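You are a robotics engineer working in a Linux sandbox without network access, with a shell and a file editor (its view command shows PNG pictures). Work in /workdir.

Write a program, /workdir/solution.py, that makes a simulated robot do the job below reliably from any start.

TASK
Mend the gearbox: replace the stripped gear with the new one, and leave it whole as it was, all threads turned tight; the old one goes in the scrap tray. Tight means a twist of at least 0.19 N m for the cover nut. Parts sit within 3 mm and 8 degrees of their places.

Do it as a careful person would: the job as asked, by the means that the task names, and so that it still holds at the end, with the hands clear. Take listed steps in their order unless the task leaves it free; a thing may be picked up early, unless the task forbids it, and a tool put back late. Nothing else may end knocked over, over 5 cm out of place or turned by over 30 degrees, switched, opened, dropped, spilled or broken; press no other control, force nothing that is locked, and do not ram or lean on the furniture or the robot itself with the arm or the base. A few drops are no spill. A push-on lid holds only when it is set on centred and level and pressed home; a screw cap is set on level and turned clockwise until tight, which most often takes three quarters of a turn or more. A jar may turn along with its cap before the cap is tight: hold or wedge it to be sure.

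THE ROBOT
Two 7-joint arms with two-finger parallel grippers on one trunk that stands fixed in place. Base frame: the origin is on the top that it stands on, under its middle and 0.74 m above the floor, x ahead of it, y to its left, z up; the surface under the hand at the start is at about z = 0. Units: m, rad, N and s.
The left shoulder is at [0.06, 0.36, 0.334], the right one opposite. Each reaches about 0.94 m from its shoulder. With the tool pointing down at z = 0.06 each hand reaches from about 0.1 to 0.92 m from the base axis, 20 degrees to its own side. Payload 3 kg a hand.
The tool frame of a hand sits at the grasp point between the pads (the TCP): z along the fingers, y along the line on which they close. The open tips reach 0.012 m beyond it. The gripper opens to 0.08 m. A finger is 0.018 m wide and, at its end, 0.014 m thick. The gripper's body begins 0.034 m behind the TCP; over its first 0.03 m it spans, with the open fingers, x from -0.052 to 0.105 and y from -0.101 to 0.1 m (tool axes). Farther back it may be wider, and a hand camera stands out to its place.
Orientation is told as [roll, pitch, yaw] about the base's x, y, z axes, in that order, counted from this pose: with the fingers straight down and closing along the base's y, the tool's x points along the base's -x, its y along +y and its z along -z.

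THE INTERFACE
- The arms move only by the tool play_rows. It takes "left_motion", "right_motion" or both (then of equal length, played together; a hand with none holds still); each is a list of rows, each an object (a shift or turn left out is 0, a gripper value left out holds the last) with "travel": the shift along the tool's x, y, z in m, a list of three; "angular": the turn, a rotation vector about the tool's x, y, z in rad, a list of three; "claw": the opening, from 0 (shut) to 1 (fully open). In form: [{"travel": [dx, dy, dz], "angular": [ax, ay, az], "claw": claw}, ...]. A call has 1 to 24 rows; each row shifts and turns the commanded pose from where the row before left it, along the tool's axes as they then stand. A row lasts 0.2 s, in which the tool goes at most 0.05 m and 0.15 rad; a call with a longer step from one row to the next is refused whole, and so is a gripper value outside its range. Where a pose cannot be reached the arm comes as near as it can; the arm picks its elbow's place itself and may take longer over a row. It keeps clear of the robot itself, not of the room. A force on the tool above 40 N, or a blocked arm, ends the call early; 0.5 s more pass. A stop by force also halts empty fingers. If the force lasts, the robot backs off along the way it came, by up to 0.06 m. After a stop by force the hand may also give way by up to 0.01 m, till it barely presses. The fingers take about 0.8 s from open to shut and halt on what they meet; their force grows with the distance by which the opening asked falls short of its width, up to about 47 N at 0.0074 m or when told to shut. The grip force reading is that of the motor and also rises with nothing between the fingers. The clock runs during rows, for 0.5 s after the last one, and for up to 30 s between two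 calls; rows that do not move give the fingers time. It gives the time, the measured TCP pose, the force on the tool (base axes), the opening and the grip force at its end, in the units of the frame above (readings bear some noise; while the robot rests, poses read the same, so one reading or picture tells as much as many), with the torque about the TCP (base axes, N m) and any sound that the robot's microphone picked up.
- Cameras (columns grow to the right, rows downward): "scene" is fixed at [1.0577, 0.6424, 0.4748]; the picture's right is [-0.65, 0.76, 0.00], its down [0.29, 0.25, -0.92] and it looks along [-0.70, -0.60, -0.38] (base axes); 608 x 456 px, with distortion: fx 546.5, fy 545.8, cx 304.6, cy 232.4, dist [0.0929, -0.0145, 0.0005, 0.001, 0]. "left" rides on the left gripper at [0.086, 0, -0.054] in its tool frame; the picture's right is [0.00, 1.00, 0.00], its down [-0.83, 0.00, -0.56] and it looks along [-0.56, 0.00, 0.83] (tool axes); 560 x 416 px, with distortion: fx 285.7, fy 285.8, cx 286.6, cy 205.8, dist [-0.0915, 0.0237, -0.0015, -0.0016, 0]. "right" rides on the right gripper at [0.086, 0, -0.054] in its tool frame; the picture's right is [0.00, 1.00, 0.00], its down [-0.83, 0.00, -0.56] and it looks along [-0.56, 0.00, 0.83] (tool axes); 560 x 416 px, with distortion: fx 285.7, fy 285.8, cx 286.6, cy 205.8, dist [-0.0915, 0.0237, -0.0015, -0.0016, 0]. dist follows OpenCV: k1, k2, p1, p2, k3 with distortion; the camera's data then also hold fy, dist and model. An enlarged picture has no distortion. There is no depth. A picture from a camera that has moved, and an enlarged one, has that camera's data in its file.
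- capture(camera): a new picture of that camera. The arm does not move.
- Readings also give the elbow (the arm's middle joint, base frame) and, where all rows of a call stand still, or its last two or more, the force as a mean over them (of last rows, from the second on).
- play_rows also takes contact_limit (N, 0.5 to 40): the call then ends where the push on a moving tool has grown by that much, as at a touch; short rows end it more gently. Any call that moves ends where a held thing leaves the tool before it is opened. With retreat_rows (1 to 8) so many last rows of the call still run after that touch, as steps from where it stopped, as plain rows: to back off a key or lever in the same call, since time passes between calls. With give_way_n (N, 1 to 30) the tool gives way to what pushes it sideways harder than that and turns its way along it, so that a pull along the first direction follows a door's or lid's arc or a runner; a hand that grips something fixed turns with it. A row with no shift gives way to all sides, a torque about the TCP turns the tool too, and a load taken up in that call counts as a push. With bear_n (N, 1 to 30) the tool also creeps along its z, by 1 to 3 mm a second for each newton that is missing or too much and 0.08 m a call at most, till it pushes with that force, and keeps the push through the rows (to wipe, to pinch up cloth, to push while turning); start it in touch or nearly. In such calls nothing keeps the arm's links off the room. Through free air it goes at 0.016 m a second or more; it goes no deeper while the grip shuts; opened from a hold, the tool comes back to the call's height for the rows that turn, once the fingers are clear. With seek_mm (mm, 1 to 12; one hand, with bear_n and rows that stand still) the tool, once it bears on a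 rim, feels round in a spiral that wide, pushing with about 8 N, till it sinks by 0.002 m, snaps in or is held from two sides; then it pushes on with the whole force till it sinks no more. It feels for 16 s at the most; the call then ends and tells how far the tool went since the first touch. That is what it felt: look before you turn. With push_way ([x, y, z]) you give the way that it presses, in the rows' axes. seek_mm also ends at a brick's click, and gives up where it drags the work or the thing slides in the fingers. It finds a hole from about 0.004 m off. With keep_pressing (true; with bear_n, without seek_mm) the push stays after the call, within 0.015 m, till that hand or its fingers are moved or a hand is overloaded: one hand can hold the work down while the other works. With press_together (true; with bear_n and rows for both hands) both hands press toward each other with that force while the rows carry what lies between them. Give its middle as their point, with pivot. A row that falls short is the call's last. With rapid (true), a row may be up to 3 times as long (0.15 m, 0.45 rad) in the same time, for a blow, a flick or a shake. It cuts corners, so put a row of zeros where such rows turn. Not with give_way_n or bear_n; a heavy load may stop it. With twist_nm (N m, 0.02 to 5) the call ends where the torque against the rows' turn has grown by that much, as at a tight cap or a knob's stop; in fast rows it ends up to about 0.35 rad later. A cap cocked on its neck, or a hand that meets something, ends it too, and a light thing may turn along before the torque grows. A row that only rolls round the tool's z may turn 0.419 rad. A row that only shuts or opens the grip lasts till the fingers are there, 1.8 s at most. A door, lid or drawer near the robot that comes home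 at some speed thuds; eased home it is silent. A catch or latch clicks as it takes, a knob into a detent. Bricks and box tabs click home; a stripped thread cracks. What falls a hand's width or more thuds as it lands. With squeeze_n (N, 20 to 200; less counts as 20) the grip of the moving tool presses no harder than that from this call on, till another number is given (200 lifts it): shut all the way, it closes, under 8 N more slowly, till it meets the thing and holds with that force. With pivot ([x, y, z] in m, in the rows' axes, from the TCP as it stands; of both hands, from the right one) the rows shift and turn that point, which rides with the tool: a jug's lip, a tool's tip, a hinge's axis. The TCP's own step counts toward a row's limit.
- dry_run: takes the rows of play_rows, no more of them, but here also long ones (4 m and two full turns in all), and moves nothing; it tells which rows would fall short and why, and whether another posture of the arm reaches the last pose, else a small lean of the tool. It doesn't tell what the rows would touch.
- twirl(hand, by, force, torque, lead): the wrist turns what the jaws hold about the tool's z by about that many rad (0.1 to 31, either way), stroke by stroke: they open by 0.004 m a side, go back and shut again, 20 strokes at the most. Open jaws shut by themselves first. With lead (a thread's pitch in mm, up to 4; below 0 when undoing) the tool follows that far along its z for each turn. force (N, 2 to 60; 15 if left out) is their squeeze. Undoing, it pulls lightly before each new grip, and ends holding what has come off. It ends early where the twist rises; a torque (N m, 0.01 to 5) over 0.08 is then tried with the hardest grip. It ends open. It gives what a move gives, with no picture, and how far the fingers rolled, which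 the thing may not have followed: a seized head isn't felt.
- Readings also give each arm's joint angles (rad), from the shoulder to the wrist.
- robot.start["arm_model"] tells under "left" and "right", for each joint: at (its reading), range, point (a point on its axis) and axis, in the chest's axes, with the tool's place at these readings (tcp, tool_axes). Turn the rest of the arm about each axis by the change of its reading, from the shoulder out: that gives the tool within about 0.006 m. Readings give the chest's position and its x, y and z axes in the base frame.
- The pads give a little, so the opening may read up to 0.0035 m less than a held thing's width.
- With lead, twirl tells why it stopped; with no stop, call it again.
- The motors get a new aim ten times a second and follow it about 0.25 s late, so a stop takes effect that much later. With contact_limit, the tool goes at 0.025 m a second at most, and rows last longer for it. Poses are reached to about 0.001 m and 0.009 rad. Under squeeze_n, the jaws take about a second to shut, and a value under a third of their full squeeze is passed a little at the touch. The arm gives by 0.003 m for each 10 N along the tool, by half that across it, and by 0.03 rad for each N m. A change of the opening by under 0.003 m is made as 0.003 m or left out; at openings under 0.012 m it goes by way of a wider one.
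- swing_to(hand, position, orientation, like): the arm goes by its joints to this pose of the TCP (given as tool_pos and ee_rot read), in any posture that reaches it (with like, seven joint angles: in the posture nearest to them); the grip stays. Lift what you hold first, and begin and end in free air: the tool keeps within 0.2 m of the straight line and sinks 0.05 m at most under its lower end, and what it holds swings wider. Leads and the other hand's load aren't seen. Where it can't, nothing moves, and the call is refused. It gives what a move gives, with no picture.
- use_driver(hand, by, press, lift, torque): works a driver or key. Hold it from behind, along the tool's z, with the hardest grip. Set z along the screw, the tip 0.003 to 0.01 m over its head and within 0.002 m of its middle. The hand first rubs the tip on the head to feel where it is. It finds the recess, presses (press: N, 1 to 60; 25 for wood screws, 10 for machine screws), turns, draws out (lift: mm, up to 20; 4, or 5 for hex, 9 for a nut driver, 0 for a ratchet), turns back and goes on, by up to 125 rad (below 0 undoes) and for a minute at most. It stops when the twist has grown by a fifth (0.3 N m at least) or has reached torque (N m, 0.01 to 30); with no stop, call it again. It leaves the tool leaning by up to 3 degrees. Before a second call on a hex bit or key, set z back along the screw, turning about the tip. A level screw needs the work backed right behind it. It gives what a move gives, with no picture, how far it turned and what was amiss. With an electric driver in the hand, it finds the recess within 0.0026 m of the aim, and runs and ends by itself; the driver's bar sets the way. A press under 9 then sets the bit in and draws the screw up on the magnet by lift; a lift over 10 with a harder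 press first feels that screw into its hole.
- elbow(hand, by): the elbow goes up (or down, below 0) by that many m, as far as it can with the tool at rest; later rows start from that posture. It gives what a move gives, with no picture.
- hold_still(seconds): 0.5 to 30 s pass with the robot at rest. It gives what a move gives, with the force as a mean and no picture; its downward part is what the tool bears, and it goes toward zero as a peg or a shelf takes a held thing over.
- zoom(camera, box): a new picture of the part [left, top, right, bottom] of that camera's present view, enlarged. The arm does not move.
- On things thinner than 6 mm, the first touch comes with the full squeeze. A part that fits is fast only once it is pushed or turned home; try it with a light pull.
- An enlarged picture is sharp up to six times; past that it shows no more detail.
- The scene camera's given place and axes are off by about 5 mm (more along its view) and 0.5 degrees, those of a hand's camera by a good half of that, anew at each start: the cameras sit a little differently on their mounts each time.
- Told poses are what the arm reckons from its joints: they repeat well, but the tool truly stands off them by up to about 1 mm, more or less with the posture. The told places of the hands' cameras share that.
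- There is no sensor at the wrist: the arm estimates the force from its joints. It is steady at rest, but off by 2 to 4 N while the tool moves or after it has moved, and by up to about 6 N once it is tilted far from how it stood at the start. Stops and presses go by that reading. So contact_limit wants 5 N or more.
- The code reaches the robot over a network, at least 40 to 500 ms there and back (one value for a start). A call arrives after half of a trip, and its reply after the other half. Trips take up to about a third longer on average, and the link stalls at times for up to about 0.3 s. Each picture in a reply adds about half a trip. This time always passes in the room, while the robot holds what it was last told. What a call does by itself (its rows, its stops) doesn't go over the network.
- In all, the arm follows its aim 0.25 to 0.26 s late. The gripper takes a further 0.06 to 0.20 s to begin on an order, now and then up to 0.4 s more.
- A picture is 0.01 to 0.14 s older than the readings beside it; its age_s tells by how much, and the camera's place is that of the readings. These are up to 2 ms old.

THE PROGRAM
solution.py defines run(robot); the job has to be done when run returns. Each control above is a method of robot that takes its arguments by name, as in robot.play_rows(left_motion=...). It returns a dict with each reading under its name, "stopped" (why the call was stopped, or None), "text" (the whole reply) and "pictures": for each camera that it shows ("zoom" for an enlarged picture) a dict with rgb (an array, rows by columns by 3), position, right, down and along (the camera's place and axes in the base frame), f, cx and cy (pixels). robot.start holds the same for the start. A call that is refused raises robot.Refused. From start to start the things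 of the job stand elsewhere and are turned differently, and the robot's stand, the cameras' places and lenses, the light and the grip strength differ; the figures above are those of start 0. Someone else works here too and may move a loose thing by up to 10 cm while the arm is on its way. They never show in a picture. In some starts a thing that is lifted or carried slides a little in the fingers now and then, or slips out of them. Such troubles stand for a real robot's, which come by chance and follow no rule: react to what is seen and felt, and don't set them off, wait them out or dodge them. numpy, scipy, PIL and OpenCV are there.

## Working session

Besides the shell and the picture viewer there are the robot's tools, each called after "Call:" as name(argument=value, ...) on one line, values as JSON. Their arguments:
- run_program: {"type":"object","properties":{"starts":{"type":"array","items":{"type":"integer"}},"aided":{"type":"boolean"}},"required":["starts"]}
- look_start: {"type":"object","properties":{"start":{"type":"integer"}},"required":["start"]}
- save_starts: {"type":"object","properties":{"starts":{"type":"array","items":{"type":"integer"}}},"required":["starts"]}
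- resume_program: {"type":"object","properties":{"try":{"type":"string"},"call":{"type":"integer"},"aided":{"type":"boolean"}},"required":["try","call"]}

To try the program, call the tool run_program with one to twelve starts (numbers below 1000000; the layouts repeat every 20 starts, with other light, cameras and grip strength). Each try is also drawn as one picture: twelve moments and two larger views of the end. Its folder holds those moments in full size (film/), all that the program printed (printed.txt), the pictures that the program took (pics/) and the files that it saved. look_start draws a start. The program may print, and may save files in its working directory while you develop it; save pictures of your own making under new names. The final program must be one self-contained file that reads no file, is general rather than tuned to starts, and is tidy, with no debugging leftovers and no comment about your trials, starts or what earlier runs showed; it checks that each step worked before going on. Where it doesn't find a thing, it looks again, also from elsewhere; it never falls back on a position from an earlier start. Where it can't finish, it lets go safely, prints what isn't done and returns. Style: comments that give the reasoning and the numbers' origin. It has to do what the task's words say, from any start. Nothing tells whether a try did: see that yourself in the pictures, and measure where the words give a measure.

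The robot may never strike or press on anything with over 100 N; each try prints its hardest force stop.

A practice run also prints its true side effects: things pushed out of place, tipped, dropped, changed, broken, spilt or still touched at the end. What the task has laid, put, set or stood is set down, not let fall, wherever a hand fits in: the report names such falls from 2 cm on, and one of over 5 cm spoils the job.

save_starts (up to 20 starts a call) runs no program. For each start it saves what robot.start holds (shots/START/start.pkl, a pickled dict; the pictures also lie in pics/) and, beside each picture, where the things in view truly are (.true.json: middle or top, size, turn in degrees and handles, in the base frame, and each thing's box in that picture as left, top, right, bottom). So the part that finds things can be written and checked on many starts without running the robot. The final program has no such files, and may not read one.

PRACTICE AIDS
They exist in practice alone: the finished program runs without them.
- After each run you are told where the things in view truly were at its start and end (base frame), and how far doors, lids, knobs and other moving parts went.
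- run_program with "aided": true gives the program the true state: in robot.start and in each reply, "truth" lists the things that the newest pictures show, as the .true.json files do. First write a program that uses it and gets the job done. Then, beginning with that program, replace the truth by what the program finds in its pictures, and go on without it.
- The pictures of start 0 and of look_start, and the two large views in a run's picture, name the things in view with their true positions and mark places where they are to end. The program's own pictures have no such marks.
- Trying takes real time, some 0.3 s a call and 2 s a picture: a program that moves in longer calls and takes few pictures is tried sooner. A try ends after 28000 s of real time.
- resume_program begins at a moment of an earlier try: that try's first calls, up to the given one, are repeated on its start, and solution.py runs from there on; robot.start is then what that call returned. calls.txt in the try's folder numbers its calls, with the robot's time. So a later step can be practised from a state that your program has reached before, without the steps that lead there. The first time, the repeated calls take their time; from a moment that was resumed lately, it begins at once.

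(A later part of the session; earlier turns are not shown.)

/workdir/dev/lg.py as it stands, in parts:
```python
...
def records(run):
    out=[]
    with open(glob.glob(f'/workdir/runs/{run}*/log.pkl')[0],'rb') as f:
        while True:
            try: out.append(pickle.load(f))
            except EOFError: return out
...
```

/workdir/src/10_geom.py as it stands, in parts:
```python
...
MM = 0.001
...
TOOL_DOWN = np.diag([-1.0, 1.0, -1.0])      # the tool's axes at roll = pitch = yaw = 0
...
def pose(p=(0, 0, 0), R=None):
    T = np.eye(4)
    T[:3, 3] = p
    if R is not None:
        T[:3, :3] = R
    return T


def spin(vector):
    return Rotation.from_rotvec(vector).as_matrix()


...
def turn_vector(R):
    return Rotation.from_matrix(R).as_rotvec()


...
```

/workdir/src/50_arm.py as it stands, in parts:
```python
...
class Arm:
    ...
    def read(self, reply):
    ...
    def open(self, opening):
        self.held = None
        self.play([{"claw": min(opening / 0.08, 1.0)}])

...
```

Call:
run_program(starts=[0,1], aided=true)

```text
start 0: the program ran to its end; ended at 471 s after 211 calls; force stops 0; side effects: none; picture: runs/011_start0/film.png
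truly, at the start (base frame, m): new gear middle [0.621, 0.221, 0.017], turned -67.0 degrees; output gear middle [0.563, 0.113, 0.083], turned -180.0 degrees; gearbox cover middle [0.59, 0.113, 0.106], turned -180.0 degrees; cover nut middle [0.664, 0.113, 0.114], turned -180.0 degrees; cover nut middle [0.516, 0.113, 0.114], turned -180.0 degrees; stripped gear middle [0.599, 0.111, 0.078], turned -180.0 degrees; scrap tray top [0.16, 0.125, 0.015], turned -180.0 degrees; gearbox leaflet middle [0.459, -0.274, 0.133], turned 179.0 degrees; gearbox frame middle [0.59, 0.113, 0.062], turned -180.0 degrees; gearbox kit board middle [0.45, 0.03, 0.011], turned -180.0 degrees; duster middle [0.939, 0.107, 0.017], its own corners [[0.971, 0.078, 0.001], [0.849, 0.043, 0.004], [0.849, 0.072, 0.001], [0.983, 0.212, 0.002]], 33% lying open
truly, at the end (base frame, m): new gear middle [0.621, 0.221, 0.017], turned -67.0 degrees; output gear middle [0.41, 0.112, 0.023], turned 0.0 degrees; gearbox cover middle [0.711, -0.032, 0.021], turned 31.0 degrees; cover nut middle [0.53, -0.045, 0.023], turned -119.0 degrees; cover nut middle [0.469, 0.003, 0.023], turned 31.0 degrees; stripped gear middle [0.163, 0.117, 0.032], turned 106.0 degrees; scrap tray top [0.16, 0.125, 0.015], turned -180.0 degrees; gearbox frame middle [0.59, 0.114, 0.062], turned -180.0 degrees; duster middle [0.939, 0.107, 0.017], its own corners [[0.971, 0.078, 0.001], [0.849, 0.043, 0.004], [0.849, 0.072, 0.001], [0.983, 0.212, 0.002]], 33% lying open; gearbox leaflet middle [0.459, -0.274, 0.133], turned 179.0 degrees; gearbox kit board middle [0.45, 0.03, 0.011], turned -180.0 degrees
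Done: find the things.
Done: take the first nut off.
Done: take the second nut off.
Done: take the cover off.
Done: take the output gear out.
Stopped, because the stripped gear is nowhere to be seen. Not done: put the stripped gear in the tray; fit the new gear; fit the output gear; fit the cover; screw the first nut tight; screw the second nut tight.
calls 211 cpu 96

start 1: the program ran to its end; ended at 444 s after 194 calls; force stops 0; side effects: none; picture: runs/011_start1/film.png
truly, at the start (base frame, m): new gear middle [0.784, 0.217, 0.022], turned -166.0 degrees; output gear middle [0.563, 0.113, 0.083], turned 180.0 degrees; gearbox cover middle [0.59, 0.113, 0.106], turned 180.0 degrees; cover nut middle [0.664, 0.113, 0.114], turned -180.0 degrees; cover nut middle [0.516, 0.113, 0.114], turned -180.0 degrees; stripped gear middle [0.599, 0.111, 0.078], turned 180.0 degrees; scrap tray top [0.16, 0.125, 0.015], turned 180.0 degrees; gearbox leaflet middle [0.547, -0.276, 0.133], turned -174.0 degrees; gearbox frame middle [0.59, 0.113, 0.062], turned 180.0 degrees; gearbox kit board middle [0.45, 0.03, 0.011], turned 180.0 degrees
truly, at the end (base frame, m): new gear middle [0.784, 0.217, 0.022], turned -166.0 degrees; output gear middle [0.41, 0.113, 0.023], turned 0.0 degrees; gearbox cover middle [0.71, -0.032, 0.021], turned 30.0 degrees; cover nut middle [0.53, -0.043, 0.023], turned -118.0 degrees; cover nut middle [0.471, 0.004, 0.023], turned 34.0 degrees; stripped gear middle [0.162, 0.12, 0.032], turned 106.0 degrees; scrap tray top [0.16, 0.125, 0.015], turned -180.0 degrees; gearbox frame middle [0.59, 0.113, 0.062], turned -180.0 degrees; duster middle [0.939, 0.106, 0.017], its own corners [[0.972, 0.078, 0.001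], [0.849, 0.043, 0.004], [0.849, 0.072, 0.001], [0.983, 0.211, 0.002]], 33% lying open; gearbox leaflet middle [0.547, -0.276, 0.133], turned -174.0 degrees; gearbox kit board middle [0.45, 0.03, 0.011], turned -180.0 degrees
Done: find the things.
Done: take the first nut off.
Done: take the second nut off.
Done: take the cover off.
Done: take the output gear out.
Stopped, because the stripped gear is nowhere to be seen. Not done: put the stripped gear in the tray; fit the new gear; fit the output gear; fit the cover; screw the first nut tight; screw the second nut tight.
calls 194 cpu 89
```

```bash
cd /workdir; stat -c '%n %y' runs/011*/solution.py runs/011*/log.txt; grep -v unscrew runs/011_start0/log.txt | cut -c1-190
```

```text
runs/011_start0/solution.py 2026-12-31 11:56:22.750259067 +0000
runs/011_start1/solution.py 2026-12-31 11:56:22.554379166 +0000
runs/011_start0/log.txt 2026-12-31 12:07:16.046356447 +0000
runs/011_start1/log.txt 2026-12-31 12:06:33.986354437 +0000
1 [survey] rows 14 | t 3 p 449.5 -299.9 450.1 r 0.000 0.000 0.002 F 3 0 -1 Tz -0.06 w 0.08 q7 0.183 
2 [ibrate>find_gearbox>look_out] rows 8 | t 6 p 469.9 119.1 299.6 r 0.000 0.000 0.002 F 1 1 1 Tz 0.15 w 0.08 q7 0.483 
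3 [ibrate>find_gearbox>look_out] capture {'camera': 'left'}
      find<find_gearbox gearbox 0.60 at [590.47 113.06   7.08] head -0.0 lean 0.5 | in tool [-120.58   -6.06  292.51]
4 [survey>calibrate] zoom {'camera': 'left', 'box': [144, 106, 418, 310]}
5 [survey>calibrate] rows 11 | t 16 p 590.3 113.4 200.1 r -0.002 -0.002 1.141 F 1 0 1 Tz 0.01 w 0.08 q7 1.635 
6 [survey>calibrate] zoom {'camera': 'left', 'box': [120, 6, 483, 276]}
7 [survey>calibrate] rows 14 | t 19 p 590.1 113.5 199.9 r -0.002 0.000 -0.429 F 1 -1 -0 Tz 0.03 w 0.08 q7 0.113 
8 [survey>calibrate] zoom {'camera': 'left', 'box': [42, 0, 504, 342]}
9 [survey>calibrate] rows 14 | t 23 p 591.2 113.1 200.3 r 0.000 0.004 -2.014 F -0 0 -0 Tz 0.01 w 0.08 q7 -1.386 
10 [survey>calibrate] zoom {'camera': 'left', 'box': [118, 7, 483, 279]}
11 [survey>calibrate] rows 14 | t 27 p 590.3 112.6 200.1 r 0.000 -0.004 2.702 F 0 -1 1 Tz -0.06 w 0.08 q7 -2.848 
12 [survey>calibrate] zoom {'camera': 'left', 'box': [43, 0, 502, 340]}
      find<calibrate gearbox 0.67 at [591.84 113.41   6.54] head 0.2 lean 0.4 | in tool [-121.95   -5.71  293.06]
      find<calibrate gearbox 0.54 at [590.1  114.88   6.78] head 0.3 lean 0.2 | in tool [ -1.1    1.38 193.32]
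      find<calibrate gearbox 0.65 at [591.27 113.29   6.  ] head 0.3 lean 0.2 | in tool [ -0.77   0.75 193.9 ]
      find<calibrate gearbox 0.53 at [589.66 111.95   6.37] head 0.3 lean 0.3 | in tool [ -2.21  -0.94 193.93]
      find<calibrate gearbox 0.68 at [588.43 113.93   5.77] head 0.5 lean 0.4 | in tool [ -1.75  -0.6  194.34]
      mount [-1.21  2.53 -4.5 ] [0.0039 0.0028 0.0023]
      refine<calibrate gearbox 0.66 at [589.9 113.5  11. ] head 0.3 lean 0.0 | in tool [-120.01   -5.62  288.59]
13 [urvey>search>noting>look_out] rows 24 | t 40 p 479.3 121.0 291.9 r -0.003 0.002 -0.274 F 1 -0 1 Tz 0.09 w 0.08 q7 0.087 
14 [urvey>search>noting>look_out] rows 4 | t 42 p 469.6 121.0 299.4 r -0.003 0.002 -0.002 F 2 -1 -1 Tz 0.11 w 0.08 q7 0.33 
15 [urvey>search>noting>look_out] capture {'camera': 'left'}
16 [survey>search] zoom {'camera': 'left', 'box': [307, 168, 401, 237]}
      find<search new gear 0.75 at [620.75 221.89  -1.33] head 0.6 lean 0.1 | in tool [-151.07  102.6   300.19]
17 [urvey>search>noting>look_out] rows 3 | t 46 p 470.1 120.3 300.5 r -0.003 0.002 -0.003 F 1 -1 -2 Tz 0.08 w 0.08 q7 0.332 
18 [urvey>search>noting>look_out] capture {'camera': 'left'}
19 [urvey>search>noting>look_out] rows 24 | t 52 p 500.6 119.7 300.1 r -0.002 0.004 -3.140 F 0 -1 0 Tz 0.06 w 0.08 q7 -2.688 
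20 [urvey>search>noting>look_out] rows 1 | t 53 p 500.5 119.7 300.1 r -0.002 0.004 -3.138 F 0 -1 0 Tz 0.08 w 0.08 q7 -2.686 
21 [urvey>search>noting>look_out] capture {'camera': 'left'}
22 [survey>search] zoom {'camera': 'left', 'box': [193, 224, 380, 363]}
      find<search scrap tray 0.80 at [167.9  123.94  15.78] head 0.4 lean 0.7 | in tool [-333.78   -5.73  282.91]
23 [bring>take>approach] rows 8 | t 58 p 515.4 112.9 165.7 r 0.000 -0.004 2.368 F 0 -0 2 Tz 0.04 w 0.0409 q7 -3.293 
24 [bring>take>approach>see] zoom {'camera': 'left', 'box': [218, 178, 355, 280]}
      refine<see first nut 0.66 at [515.58 113.31 102.  ] head 14.7 lean 0.0 | in tool [-0.07 -0.46 63.7 ]
25 [bring>take] rows 3 | t 60 p 515.6 113.0 146.3 r 0.000 0.007 2.368 F 0 -0 2 Tz 0.21 w 0.0409 q7 -3.264 
26 [bring>take] rows 8 conta=12 | t 62 p 516.0 113.6 121.4 r 0.000 -0.004 2.367 F 0 -0 1 Tz 0.3 w 0.0409 q7 -3.218 
27 [bring>take] rows 1 squee=200 | t 63 p 516.0 113.7 121.5 r 0.000 -0.004 2.367 F -0 0 2 Tz 0.2 w 0.0242 q7 -3.218 
58 [bring>take] rows 3 conta=12 | t 137 p 515.9 113.7 137.4 r 0.000 -0.001 1.318 F 1 -1 -1 Tz -0.03 w 0.0246 q7 1.735 
59 [bring>park] rows 12 | t 140 p 469.5 4.7 74.8 r 0.001 0.000 0.797 F 1 1 1 Tz 0.08 w 0.0246 q7 1.433 
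60 [bring>park>set_down>see_held] zoom {'camera': 'left', 'box': [211, 250, 368, 367]}
      refine<see_held first nut 0.86 at [469.24   4.64  56.07] head 76.7 lean 0.7 | in tool [ 0.21  0.13 18.73]
61 [bring>park>set_down] rows 11 conta=6 | t 143 p 470.1 3.5 35.2 r 0.002 0.000 0.789 F 1 -0 0 Tz 0.12 w 0.0246 q7 1.41 
62 [bring>park>set_down] rows 12 conta=6 | t 145 p 470.1 3.4 29.8 r 0.002 0.000 0.789 F 0 1 1 Tz 0.13 w 0.0246 q7 1.41 stopped in row 5 (left hand): the force on the tool changed by as much 
63 [bring>park>set_down] rows 3 | t 146 p 470.1 3.4 29.8 r 0.002 0.000 0.789 F 1 0 1 Tz 0.12 w 0.0246 q7 1.41 
64 [bring>park>set_down>let_go] rows 1 | t 147 p 470.1 3.4 29.7 r 0.002 0.000 0.789 F 1 1 1 Tz 0.14 w 0.0405 q7 1.41 
65 [bring>park>set_down>let_go] rows 5 | t 149 p 470.1 4.3 75.2 r 0.002 0.000 0.789 F 0 1 -2 Tz -0.1 w 0.0405 q7 1.426 
66 [bring>park>set_down>see] zoom {'camera': 'left', 'box': [219, 178, 355, 279]}
      refine<see first nut 0.75 at [469.3    2.34  11.77] head 75.4 lean 1.2 | in tool [ 1.92 -0.86 63.43]
67 [bring>take>approach] rows 24 | t 155 p 587.7 69.9 164.8 r 0.002 0.001 -2.000 F 0 1 -0 Tz 0.08 w 0.0405 q7 -1.424 
68 [bring>take>approach] rows 15 | t 158 p 663.6 113.7 165.4 r -0.002 -0.002 2.479 F 1 0 1 Tz 0.12 w 0.0405 q7 -3.231 
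69 [bring>take>approach>see] zoom {'camera': 'left', 'box': [219, 179, 356, 281]}
      refine<see second nut 0.68 at [663.82 114.09 102.  ] head 16.6 lean 0.0 | in tool [ 0.01 -0.36 63.4 ]
70 [bring>take] rows 3 | t 160 p 664.9 113.7 146.6 r 0.002 0.004 2.470 F 2 0 1 Tz 0.07 w 0.0405 q7 -3.229 
71 [bring>take] rows 8 conta=12 | t 162 p 662.7 114.0 120.3 r 0.002 0.003 2.478 F 2 0 2 Tz 0.14 w 0.0405 q7 -3.204 
72 [bring>take] rows 1 squee=200 | t 164 p 663.2 114.1 120.5 r 0.000 -0.003 2.478 F 2 1 1 Tz 0.24 w 0.0242 q7 -3.204 
103 [bring>take] rows 3 conta=12 | t 236 p 663.5 114.1 137.0 r 0.004 -0.005 1.433 F 0 0 -1 Tz -0.12 w 0.0246 q7 1.552 
104 [bring>park] rows 24 | t 242 p 535.4 -37.7 164.3 r -0.003 0.002 -1.564 F 1 0 0 Tz 0.04 w 0.0246 q7 -0.873 
105 [bring>park] rows 7 | t 244 p 530.0 -44.3 74.4 r -0.004 0.002 -1.696 F 1 -0 2 Tz 0.15 w 0.0246 q7 -0.993 
106 [bring>park>set_down>see_held] zoom {'camera': 'left', 'box': [210, 249, 369, 367]}
      refine<see_held second nut 0.74 at [530.04 -44.57  55.69] head -102.5 lean 0.7 | in tool [-0.29  0.12 18.71]
107 [bring>park>set_down] rows 11 conta=6 | t 247 p 530.2 -44.4 35.1 r 0.003 -0.003 -1.716 F 0 0 1 Tz 0.23 w 0.0246 q7 -1.007 
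108 [bring>park>set_down] rows 12 conta=6 | t 248 p 529.9 -44.6 29.6 r 0.003 -0.003 -1.716 F 0 0 3 Tz 0.22 w 0.0246 q7 -1.005 stopped in row 5 (left hand): the force on the tool changed by a
109 [bring>park>set_down] rows 3 | t 250 p 530.0 -44.6 29.6 r 0.003 -0.003 -1.716 F 0 0 2 Tz 0.23 w 0.0246 q7 -1.005 
110 [bring>park>set_down>let_go] rows 1 | t 251 p 530.0 -44.6 29.5 r 0.003 -0.003 -1.716 F 0 0 2 Tz 0.21 w 0.0407 q7 -1.005 
111 [bring>park>set_down>let_go] rows 5 | t 252 p 530.2 -44.7 74.5 r 0.003 -0.003 -1.714 F 0 1 -0 Tz -0.12 w 0.0407 q7 -1.002 
112 [bring>park>set_down>see] zoom {'camera': 'left', 'box': [223, 182, 353, 278]}
      refine<see second nut 0.68 at [530.88 -43.18  12.33] head -102.9 lean 1.8 | in tool [ 1.89  0.24 62.17]
113 [bring>take>approach] rows 21 | t 258 p 586.2 113.9 161.2 r 0.000 0.000 0.002 F 0 1 1 Tz -0.02 w 0.0377 q7 0.325 
114 [bring>take>approach>see] zoom {'camera': 'left', 'box': [63, 5, 510, 337]}
      refine<see cover 0.65 at [590.56 113.98  96.  ] head 0.5 lean 0.0 | in tool [-4.26  0.19 65.21]
115 [bring>take] rows 3 | t 260 p 586.4 113.7 141.0 r 0.000 0.002 0.010 F 0 -0 0 Tz 0.11 w 0.0377 q7 0.321 
116 [bring>take] rows 8 conta=12 | t 262 p 587.1 114.3 116.1 r 0.000 0.002 0.010 F 1 -1 2 Tz 0.13 w 0.0377 q7 0.304 
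117 [bring>take] rows 1 squee=40 | t 263 p 586.8 114.0 116.3 r 0.000 0.002 0.010 F 1 -2 2 Tz 0.0 w 0.0219 q7 0.304 
118 [bring>take] rows 7 conta=12 | t 265 p 586.5 114.5 137.8 r 0.000 0.002 0.010 F 1 0 -2 Tz 0.0 w 0.0219 q7 0.319 
119 [bring>park] rows 24 | t 271 p 713.7 -30.5 106.4 r 0.002 0.007 -2.602 F -0 0 -0 Tz 0.16 w 0.0219 q7 -2.0 
120 [bring>park] rows 3 | t 272 p 713.0 -30.2 76.1 r 0.000 0.005 -2.611 F 0 0 -0 Tz 0.13 w 0.0219 q7 -2.005 
121 [bring>park>set_down>see_held] capture {'camera': 'left'}
      refine<see_held cover 0.64 at [709.87 -32.25  56.54] head -149.4 lean 0.5 | in tool [-3.87  0.17 19.53]
122 [bring>park>set_down] rows 11 conta=6 | t 276 p 713.5 -30.0 36.5 r 0.000 0.000 -2.606 F 0 0 -0 Tz -0.06 w 0.0219 q7 -2.002 
123 [bring>park>set_down] rows 12 conta=6 | t 278 p 713.5 -30.1 31.1 r 0.000 0.000 -2.606 F -0 1 2 Tz 0.09 w 0.0219 q7 -2.0 stopped in row 6 (left hand): the force on the tool changed by as 
124 [bring>park>set_down] rows 3 | t 279 p 713.5 -30.1 31.1 r 0.000 0.002 -2.604 F 1 1 1 Tz 0.15 w 0.0219 q7 -2.0 
125 [bring>park>set_down>let_go] rows 1 | t 280 p 713.6 -30.1 31.0 r 0.000 0.002 -2.606 F 0 1 2 Tz 0.09 w 0.038 q7 -2.0 
126 [bring>park>set_down>let_go] rows 5 | t 282 p 713.7 -30.0 76.0 r 0.000 0.002 -2.606 F -0 -0 -0 Tz -0.01 w 0.038 q7 -1.998 
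127 [bring>park>set_down>see] zoom {'camera': 'left', 'box': [63, 6, 512, 339]}
      refine<see cover 0.64 at [710.57 -31.95  10.48] head -149.1 lean 0.4 | in tool [-3.78 -0.01 65.52]
128 [bring>take>approach] rows 14 | t 286 p 562.8 113.5 138.4 r 0.002 -0.005 -3.134 F 2 0 1 Tz 0.11 w 0.038 q7 -2.569 
129 [bring>take>approach>see] zoom {'camera': 'left', 'box': [200, 141, 375, 271]}
      refine<see output gear 0.84 at [562.84 113.67  70.5 ] head 7.4 lean 0.0 | in tool [ 0.33 -0.29 67.9 ]
130 [bring>take] rows 3 | t 288 p 563.2 113.8 117.8 r -0.002 0.000 -3.019 F 1 -0 1 Tz 0.09 w 0.038 q7 -2.457 
131 [bring>take] rows 8 conta=12 | t 290 p 562.9 113.2 93.1 r -0.002 0.000 -3.011 F 0 -0 2 Tz 0.19 w 0.038 q7 -2.431 
132 [bring>take] rows 1 squee=40 | t 292 p 563.0 113.5 93.1 r -0.002 0.000 -3.009 F 0 0 2 Tz -0.04 w 0.02 q7 -2.429 
133 [bring>take] rows 13 conta=12 | t 295 p 562.3 113.4 140.3 r -0.002 0.000 -3.009 F 1 -0 -1 Tz 0.0 w 0.02 q7 -2.456 
134 [bring>park] rows 24 | t 300 p 416.0 111.4 164.5 r -0.002 -0.004 -0.002 F 1 1 -0 Tz -0.09 w 0.02 q7 0.6 
135 [bring>park] rows 7 | t 302 p 409.7 111.1 78.4 r -0.002 -0.003 0.134 F 0 1 1 Tz 0.07 w 0.02 q7 0.829 
136 [bring>park>set_down>see_held] zoom {'camera': 'left', 'box': [152, 205, 420, 404]}
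      refine<see_held output gear 0.77 at [410.06 111.15  56.17] head -158.5 lean 0.5 | in tool [-0.28  0.08 22.23]
137 [bring>park>set_down] rows 12 conta=6 | t 306 p 409.8 112.3 38.3 r -0.002 -0.003 0.134 F 0 0 2 Tz 0.06 w 0.02 q7 0.871 
138 [bring>park>set_down] rows 12 conta=6 | t 307 p 410.2 112.3 33.6 r -0.002 -0.003 0.134 F -0 1 2 Tz 0.22 w 0.02 q7 0.874 stopped in row 4 (left hand): the force on the tool changed by as 
139 [bring>park>set_down] rows 3 | t 309 p 410.2 112.3 33.6 r -0.002 -0.003 0.134 F 0 0 1 Tz 0.21 w 0.02 q7 0.874 
140 [bring>park>set_down>let_go] rows 1 | t 310 p 410.2 112.3 33.5 r -0.002 -0.003 0.134 F 0 1 1 Tz 0.22 w 0.0361 q7 0.874 
141 [bring>park>set_down>let_go] rows 5 | t 312 p 410.0 112.5 78.5 r -0.002 -0.003 0.134 F 0 1 -1 Tz -0.1 w 0.0361 q7 0.826 
142 [bring>park>set_down>see] zoom {'camera': 'left', 'box': [197, 141, 376, 275]}
      refine<see output gear 0.86 at [410.28 112.31  11.06] head -144.7 lean 0.3 | in tool [ 0.02 -0.01 67.44]
143 [bring>take>approach] rows 14 | t 316 p 599.7 114.1 137.8 r -0.003 0.002 0.007 F 0 -0 0 Tz 0.12 w 0.0299 q7 0.475 
144 [bring>take>approach>see] zoom {'camera': 'left', 'box': [200, 137, 375, 267]}
      refine<see stripped gear 0.63 at [599.46 113.98  61.  ] head 8.0 lean 0.0 | in tool [ 0.11  0.24 76.8 ]
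145 [bring>take] rows 3 | t 318 p 599.2 113.7 118.7 r 0.005 0.000 0.141 F 1 1 2 Tz 0.13 w 0.0299 q7 0.613 
146 [bring>take] rows 8 conta=12 | t 321 p 599.3 114.3 93.9 r -0.002 0.002 0.140 F 0 1 1 Tz 0.0 w 0.0299 q7 0.607 
147 [bring>take] rows 1 squee=40 | t 322 p 599.3 114.4 93.9 r -0.002 0.002 0.140 F 0 1 1 Tz 0.01 w 0.0133 q7 0.607 
148 [bring>take] rows 16 conta=12 | t 326 p 599.2 114.4 150.6 r -0.002 0.002 0.140 F 0 0 -2 Tz 0.0 w 0.0133 q7 0.597 
149 [bring>scrap] rows 20 | t 330 p 171.9 114.4 120.4 r -0.004 0.207 -1.142 F 1 0 2 Tz 0.05 w 0.0133 q7 -0.14 
150 [bring>scrap>see] zoom {'camera': 'left', 'box': [109, 49, 481, 325]}
      refine<see scrap tray 0.44 at [162.26 126.9   15.78] head 0.3 lean 0.7 | in tool [ -6.37  -3.25 105.56]
151 [bring>scrap>search>look_out] rows 9 | t 334 p 150.9 160.0 260.2 r 0.004 0.180 -1.140 F 1 -0 0 Tz -0.11 w 0.0133 q7 -0.188 
152 [bring>scrap>search>look_out] capture {'camera': 'left'}
153 [bring>scrap>search] zoom {'camera': 'left', 'box': [99, 58, 391, 274]}
      find<search scrap tray 0.72 at [159.57 126.81  16.86] head -0.0 lean 7.2 | in tool [-76.36  -7.07 233.47]
154 [bring>scrap] rows 8 | t 338 p 163.6 117.2 119.9 r -0.003 0.204 -1.168 F 1 0 0 Tz 0.03 w 0.0133 q7 -0.154 
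155 [bring>scrap>see] zoom {'camera': 'left', 'box': [102, 44, 483, 327]}
      refine<see scrap tray 0.50 at [158.82 124.16  16.86] head -0.6 lean 7.2 | in tool [-12.68  -1.42 102.6 ]
156 [bring>scrap>search>look_out] rows 9 | t 342 p 144.0 164.7 260.4 r -0.002 0.215 -1.166 F 1 0 -1 Tz -0.08 w 0.0133 q7 -0.201 
157 [bring>scrap>search>look_out] capture {'camera': 'left'}
158 [bring>scrap>search] zoom {'camera': 'left', 'box': [105, 61, 400, 280]}
      find<search scrap tray 0.77 at [159.96 126.78  17.33] head 0.2 lean 7.0 | in tool [-91.46  -0.07 228.93]
159 [bring>scrap] rows 9 | t 346 p 164.0 117.3 120.1 r 0.002 0.206 -1.166 F 0 0 1 Tz 0.01 w 0.0133 q7 -0.15 
160 [bring>scrap>see] zoom {'camera': 'left', 'box': [100, 45, 482, 328]}
      refine<see scrap tray 0.49 at [159.68 128.07  17.33] head 0.2 lean 7.0 | in tool [ -9.53   0.03 102.98]
161 [bring>scrap>search>look_out] rows 9 | t 350 p 143.9 165.6 259.8 r 0.002 0.206 -1.166 F 1 -0 1 Tz -0.05 w 0.0133 q7 -0.202 
162 [bring>scrap>search>look_out] capture {'camera': 'left'}
163 [bring>scrap>search] zoom {'camera': 'left', 'box': [104, 62, 398, 281]}
      find<search scrap tray 0.77 at [159.97 126.81  17.22] head 0.3 lean 7.1 | in tool [-90.47  -1.07 228.96]
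164 [bring>scrap] rows 9 | t 354 p 164.1 117.9 119.9 r 0.002 0.209 -1.166 F 1 0 1 Tz -0.02 w 0.0133 q7 -0.152 
165 [bring>scrap>see] zoom {'camera': 'left', 'box': [100, 46, 482, 330]}
      refine<see scrap tray 0.49 at [160.06 128.17  17.22] head 0.3 lean 7.1 | in tool [-10.38   0.19 102.75]
166 [bring>scrap>search>look_out] rows 9 | t 357 p 144.8 165.0 260.2 r 0.002 0.209 -1.164 F 1 0 -1 Tz -0.03 w 0.0133 q7 -0.204 
167 [bring>scrap>search>look_out] capture {'camera': 'left'}
168 [bring>scrap>search] zoom {'camera': 'left', 'box': [103, 62, 397, 280]}
      find<search scrap tray 0.79 at [160.05 127.05  17.34] head 0.2 lean 7.0 | in tool [-90.26  -1.38 229.14]
169 [ring>scrap>set_down>see_held] zoom {'camera': 'left', 'box': [163, 191, 404, 371]}
      refine<see_held stripped gear 0.70 at [142.48 170.67 227.97] head -66.8 lean 11.8 | in tool [-0.67  0.06 32.8 ]
170 [bring>scrap>set_down] rows 24 conta=6 | t 365 p 153.0 143.0 167.3 r -0.002 0.192 -1.159 F 1 1 1 Tz 0.07 w 0.0133 q7 -0.559 
171 [bring>scrap>set_down] rows 24 conta=6 | t 371 p 161.4 121.8 75.6 r -0.005 0.176 -1.161 F 0 0 2 Tz 0.14 w 0.0133 q7 -0.55 
172 [bring>scrap>set_down] rows 6 conta=6 | t 372 p 163.0 117.4 56.8 r -0.005 0.176 -1.161 F 0 1 2 Tz 0.09 w 0.0133 q7 -0.55 
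173 [bring>scrap>set_down] rows 12 conta=6 | t 374 p 163.4 117.7 51.7 r -0.005 0.176 -1.161 F 0 0 0 Tz 0.06 w 0.0133 q7 -0.578 stopped in row 4 (left hand): the force on the tool changed by 
174 [bring>scrap>set_down] rows 3 | t 375 p 163.3 117.7 51.8 r -0.005 0.176 -1.161 F 0 -0 0 Tz 0.07 w 0.0133 q7 -0.578 
175 [bring>scrap>set_down>let_go] rows 1 | t 376 p 163.3 117.7 51.7 r -0.005 0.176 -1.161 F 0 0 0 Tz 0.07 w 0.0292 q7 -0.578 
176 [bring>scrap>set_down>let_go] rows 5 | t 378 p 162.9 117.5 96.8 r -0.005 0.210 -1.164 F 0 1 -0 Tz 0.04 w 0.0292 q7 -0.524 
177 [bring>scrap>set_down>see] zoom {'camera': 'left', 'box': [205, 156, 374, 282]}
      refine<see stripped gear 0.29 at [154.95 130.64  24.22] head -17.8 lean 23.8 | in tool [-0.12 -1.68 74.17]
178 [rap>set_down>search>look_out] rows 8 | t 381 p 147.0 156.3 260.1 r -0.003 0.175 -1.166 F 0 1 -1 Tz -0.1 w 0.08 q7 -0.536 
179 [rap>set_down>search>look_out] capture {'camera': 'left'}
180 [bring>scrap>set_down>search] zoom {'camera': 'left', 'box': [190, 67, 324, 167]}
      find<search stripped gear 0.17 at [107.01 160.78  21.3 ] head -84.0 lean 145.2 | in tool [-21.58 -34.21 238.76]
181 [bring>scrap>set_down>search] zoom {'camera': 'left', 'box': [466, 231, 560, 301]}
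      find<search stripped gear 0.00 at [557.29 137.36  29.27] head -48.9 lean 142.4 | in tool [-216.68  370.01  195.25]
182 [bring>scrap>set_down>search] zoom {'camera': 'left', 'box': [257, 91, 384, 186]}
      find<search stripped gear 0.08 at [186.91 169.66  15.04] head 28.6 lean 17.7 | in tool [-45.7   42.71 240.65]
183 [rap>set_down>search>look_out] rows 12 | t 394 p 469.7 119.8 300.8 r 0.002 -0.004 0.002 F 0 0 1 Tz 0.23 w 0.08 q7 0.241 
184 [rap>set_down>search>look_out] capture {'camera': 'left'}
185 [bring>scrap>set_down>search] zoom {'camera': 'left', 'box': [441, 278, 535, 348]}
      find<search stripped gear 0.13 at [914.69 541.51  30.63] head 179.5 lean 118.2 | in tool [-444.33  420.91  272.5 ]
186 [bring>scrap>set_down>search] zoom {'camera': 'left', 'box': [429, 274, 523, 344]}
      find<search stripped gear 0.15 at [868.05 494.12  37.14] head -37.5 lean 130.8 | in tool [-397.65  373.6   265.74]
187 [bring>scrap>set_down>search] zoom {'camera': 'left', 'box': [246, 270, 339, 339]}
      find<search stripped gear 0.24 at [866.45 158.78  20.07] head -40.3 lean 144.1 | in tool [-395.4    38.26  282.74]
188 [rap>set_down>search>look_out] rows 24 | t 409 p 499.9 119.2 300.0 r 0.002 0.002 3.135 F 0 0 0 Tz 0.08 w 0.08 q7 -2.716 
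189 [rap>set_down>search>look_out] rows 1 | t 410 p 499.9 119.3 300.0 r 0.000 0.002 3.137 F -0 0 0 Tz 0.07 w 0.08 q7 -2.714 
190 [rap>set_down>search>look_out] capture {'camera': 'left'}
191 [bring>scrap>set_down>search] zoom {'camera': 'left', 'box': [0, 133, 96, 204]}
      find<search stripped gear 0.08 at [409.69 457.6   29.04] head 163.5 lean 123.0 | in tool [ -92.31 -338.42  270.1 ]
192 [bring>scrap>set_down>search] zoom {'camera': 'left', 'box': [7, 157, 100, 227]}
      find<search stripped gear 0.10 at [347.5  456.93  27.8 ] head 135.1 lean 122.6 | in tool [-154.51 -337.52  271.15]
193 [bring>scrap>set_down>search] zoom {'camera': 'left', 'box': [36, 281, 129, 350]}
      find<search stripped gear 0.10 at [120.09 552.19  36.71] head 56.9 lean 129.7 | in tool [-382.25 -431.88  261.4 ]
194 [rap>set_down>search>look_out] rows 14 | t 424 p 620.4 199.8 299.2 r -0.007 0.002 -1.604 F -1 -1 -0 Tz 0.15 w 0.08 q7 -1.25 
195 [rap>set_down>search>look_out] capture {'camera': 'left'}
196 [bring>scrap>set_down>search] zoom {'camera': 'left', 'box': [418, 106, 526, 187]}
      find<search stripped gear 0.17 at [834.42 159.72  76.1 ] head -27.6 lean 127.5 | in tool [-33.05 216.63 221.73]
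197 [bring>scrap>set_down>search] zoom {'camera': 'left', 'box': [444, 77, 560, 163]}
      find<search stripped gear 0.17 at [872.64 174.38  72.72] head -27.8 lean 129.5 | in tool [-17.1  254.37 224.87]
198 [bring>scrap>set_down>search] zoom {'camera': 'left', 'box': [466, 173, 560, 242]}
      find<search stripped gear 0.11 at [952.38  66.42  31.19] head 99.3 lean 130.7 | in tool [-122.37  337.92  265.83]
199 [rap>set_down>search>look_out] rows 23 | t 440 p 650.6 40.8 301.1 r -0.003 0.000 1.202 F -1 0 -0 Tz 0.0 w 0.08 q7 1.778 
200 [rap>set_down>search>look_out] capture {'camera': 'left'}
201 [bring>scrap>set_down>search] zoom {'camera': 'left', 'box': [466, 231, 560, 300]}
      find<search stripped gear 0.09 at [365.24 446.85  33.57] head -132.4 lean 133.4 | in tool [-276.79  413.22  265.56]
202 [bring>scrap>set_down>search] zoom {'camera': 'left', 'box': [423, 246, 517, 315]}
      find<search stripped gear 0.07 at [459.05 433.3   40.49] head -131.5 lean 118.6 | in tool [-297.75  320.8   259.03]
203 [bring>scrap>set_down>search] zoom {'camera': 'left', 'box': [446, 238, 539, 308]}
      find<search stripped gear 0.08 at [384.16 452.35  36.76] head 72.5 lean 140.1 | in tool [-288.65  397.55  262.44]
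204 [rap>set_down>search>look_out] rows 24 | t 456 p 732.1 122.8 300.3 r 0.002 -0.002 -2.056 F 0 -1 1 Tz 0.14 w 0.08 q7 -1.484 
205 [rap>set_down>search>look_out] rows 10 | t 458 p 759.6 150.0 299.7 r 0.001 0.000 -3.136 F -0 -0 0 Tz -0.01 w 0.08 q7 -2.566 
206 [rap>set_down>search>look_out] capture {'camera': 'left'}
207 [bring>scrap>set_down>search] zoom {'camera': 'left', 'box': [44, 277, 137, 346]}
      find<search stripped gear 0.08 at [346.54 576.15   4.41] head -160.5 lean 26.9 | in tool [-410.69 -429.39  293.89]
208 [bring>scrap>set_down>search] zoom {'camera': 'left', 'box': [0, 103, 106, 182]}
      find<search stripped gear 0.07 at [710.61 449.32  40.77] head -175.4 lean 125.2 | in tool [ -47.32 -300.34  258.06]
209 [bring>scrap>set_down>search] zoom {'camera': 'left', 'box': [67, 245, 161, 315]}
      find<search stripped gear 0.08 at [476.61 468.78  29.81] head -88.0 lean 124.7 | in tool [-281.21 -321.21  268.87]
210 [withdraw] rows 1 | t 470 p 759.6 150.0 299.8 r 0.001 0.000 -3.136 F -0 -0 0 Tz -0.03 w 0.08 q7 -2.566 
211 [withdraw] rows 3 | t 471 p 759.4 149.8 280.2 r 0.001 0.000 -3.136 F 0 -0 2 Tz 0.08 w 0.08 q7 -2.557 
```

```bash
cd /workdir; cat > dev/t7.py <<'E'
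exec(open('/workdir/dev/lg.py').read().split("if __name__")[0])
def at(r): return pose(r['left_tool_pos'], Rotation.from_euler("xyz", r['left_ee_rot']).as_matrix() @ TOOL_DOWN)
for run in sys.argv[1:]:
    L=records(run); cmd=at(L[0][2]); prev=np.zeros(3)
    for n,(name,kw,r) in enumerate(L):
        if 'left_motion' not in kw: continue
        old=cmd
        for row in kw['left_motion']: cmd=cmd@pose(row.get('travel',[0,0,0]),spin(row.get('angular',[0,0,0])))
        if r['stopped']: cmd=at(r); print(n,'stop'); continue
        e=(at(r)-cmd)[:3,3]/MM; er=turn_vector(at(r)[:3,:3]@cmd[:3,:3].T)*1000
        if n<28 or 57<n<73 or n>102: print(n,len(kw['left_motion']),'move %.0f'%(np.linalg.norm((cmd-old)[:3,3])/MM),e.round(1),er.round(0))
E
python3 dev/t7.py 011_start0 | head -120; python3 dev/lg.py 011_start0 3 22 150 153 165 177 179
```

```text
2 8 move 184 [-0.1 -0.9 -0.4] [0. 0. 2.]
5 11 move 156 [-0.2 -0.3 -0.3] [ 1. -3. -1.]
7 14 move 0 [-0.6  0.1 -0.4] [-1. -2.  2.]
9 14 move 1 [ 0.1  0.1 -0.1] [ 3. -4. -3.]
11 14 move 1 [-0.1 -0.3 -0. ] [5. 0. 2.]
13 24 move 145 [-0.   0.6 -0.4] [3. 3. 3.]
14 4 move 12 [-0.5  0.  -0.6] [ 2.  2. -0.]
17 3 move 1 [-0.4  0.3 -0.1] [-1.  4. -3.]
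19 24 move 30 [ 0.2 -0.1 -0.1] [ 1.  0. -1.]
20 1 move 0 [ 0.1 -0.1 -0.1] [1. 0. 1.]
23 8 move 135 [-0.2 -0.2 -0.4] [3. 3. 2.]
25 3 move 20 [-0.2 -0.4 -0.1] [-2. -2.  3.]
26 8 move 25 [ 0.2 -0.2  0.3] [1. 1. 3.]
27 1 move 0 [ 0.2 -0.1  0.4] [1. 1. 3.]
58 3 move 7 [ 0.1 -0.   0.2] [-1. -2.  1.]
59 12 move 134 [-0.3  0.1 -0.2] [-1. -1.  5.]
61 11 move 40 [-0.1 -0.4  0.2] [ 1.  0. -0.]
62 stop
63 3 move 0 [0. 0. 0.] [0. 0. 0.]
64 1 move 0 [ 0.   0.  -0.1] [0. 0. 0.]
65 5 move 45 [0.  0.9 0.4] [0. 0. 0.]
67 24 move 162 [ 0.1  0.1 -0.4] [-1. -3. -4.]
68 15 move 88 [-0.5  0.7 -0.2] [3. 0. 3.]
70 3 move 19 [0.6 0.4 0.4] [-1. -1. -3.]
71 8 move 26 [-0.5  0.2 -0.3] [-5. -3. -1.]
72 1 move 0 [-0.   0.3 -0.1] [ 0.  1. -1.]
103 3 move 7 [ 0.2  0.4 -0.2] [4. 2. 1.]
104 24 move 200 [-0.4  0.3 -0.3] [1. 2. 5.]
105 7 move 90 [ 0.2  0.3 -0.2] [1. 2. 9.]
107 11 move 40 [ 0.3 -0.1  0.1] [-2. -0.  2.]
108 stop
109 3 move 0 [0.1 0.  0. ] [0. 0. 0.]
110 1 move 0 [ 0.1  0.  -0.1] [0. 0. 0.]
111 5 move 45 [ 0.3 -0.1 -0.1] [0. 0. 2.]
113 21 move 189 [0.3 0.4 0.1] [ 0. -0. -1.]
115 3 move 20 [0.1 0.2 0.1] [ 0.  2. -0.]
116 8 move 25 [0.6 0.6 0.2] [0. 4. 1.]
117 1 move 0 [0.3 0.3 0.4] [0. 4. 1.]
118 7 move 22 [ 0.   0.8 -0.1] [0. 4. 1.]
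119 24 move 195 [ 0.5 -0.1  0.5] [ 2. -4.  6.]
120 3 move 29 [-0.3  0.2 -0.3] [ 2. -1. -3.]
122 11 move 40 [-0.   0.4 -0.2] [ 1.  1. -1.]
123 stop
124 3 move 0 [0. 0. 0.] [ 1. -2.  2.]
125 1 move 0 [ 0.1  0.  -0.1] [ 1. -2. -0.]
126 5 move 45 [ 0.1  0.  -0.1] [ 1. -2. -0.]
128 14 move 217 [-0.1  0.1  0.2] [-2.  3.  2.]
130 3 move 20 [0.2 0.2 0. ] [ 0.  3. -5.]
131 8 move 25 [ 0.2 -0.2  0.1] [ 2.  4. -4.]
132 1 move 0 [0.3 0.1 0.1] [ 2.  4. -2.]
133 13 move 48 [-0.2 -0.  -0.2] [ 2.  4. -2.]
134 24 move 148 [-0.1  0.1  0. ] [-0. -1. -3.]
135 7 move 87 [-0.1 -0.1  0.3] [ 0. -0. -4.]
137 12 move 40 [-0.1  0.1  0.2] [ 1. -3. -3.]
138 stop
139 3 move 0 [0. 0. 0.] [0. 0. 0.]
140 1 move 0 [ 0.   0.  -0.1] [0. 0. 0.]
141 5 move 45 [-0.2  0.2 -0.1] [0. 0. 0.]
143 14 move 199 [ 0.2  0.7 -0.8] [-3.  2.  2.]
145 3 move 19 [-0.1  0.4 -0.6] [2. 3. 3.]
146 8 move 25 [-0.3  0.8 -0.2] [-1.  4.  3.]
147 1 move 0 [-0.3  0.9 -0.2] [-1.  4.  3.]
148 16 move 57 [-0.2  0.8 -0.5] [-1.  4.  3.]
149 20 move 428 [-0.2 -1.3  0.9] [-3.  5.  4.]
151 9 move 148 [ 0.1 -1.4  1.1] [4. 3. 6.]
154 8 move 147 [-0.  -1.1  0.8] [-2.  4.  6.]
156 9 move 149 [ 0.2 -1.5  1.1] [3. 8. 4.]
159 9 move 149 [-0.6 -1.3  1. ] [1. 5. 4.]
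161 9 move 149 [-0.3 -0.9  1. ] [-1.  2.  2.]
164 9 move 149 [-0.3 -0.8  0.9] [-1.  0.  1.]
166 9 move 149 [ 0.5 -0.9  1.1] [ 0. -1.  1.]
170 24 move 95 [ 0.2 -1.5  0.4] [-2.  1.  7.]
171 24 move 95 [ 0.  -1.2  0.9] [-4.  2.  7.]
172 6 move 20 [-0.3 -1.1  1.2] [-1.  4.  7.]
173 stop
174 3 move 0 [-0.1  0.   0.1] [0. 0. 0.]
175 1 move 0 [-0.1  0.   0. ] [0. 0. 0.]
176 5 move 45 [-0.5 -0.2  0.1] [-1. -0. -3.]
178 8 move 169 [-0.3 -0.3  0.2] [-2.  3. -0.]
183 12 move 327 [-0.5 -0.4  0.2] [ 0. -1.  1.]
188 24 move 30 [-0.6 -1.1  0.3] [-2. -3. -5.]
189 1 move 0 [-0.6 -1.   0.3] [-0. -3. -3.]
194 14 move 145 [ 0.  -1.6 -0.2] [ 2.  4. -7.]
199 23 move 163 [-0.4 -1.   0.6] [ 1.  2. -5.]
204 24 move 116 [-0.5 -1.3  0.5] [-1.  2. -5.]
205 10 move 39 [-0.3 -1.5  0.2] [-0.  2.  1.]
210 1 move 0 [-0.3 -1.5  0.3] [-0.  2.  1.]
211 3 move 20 [-0.5 -1.7  0.4] [-0.  2.  1.]
```

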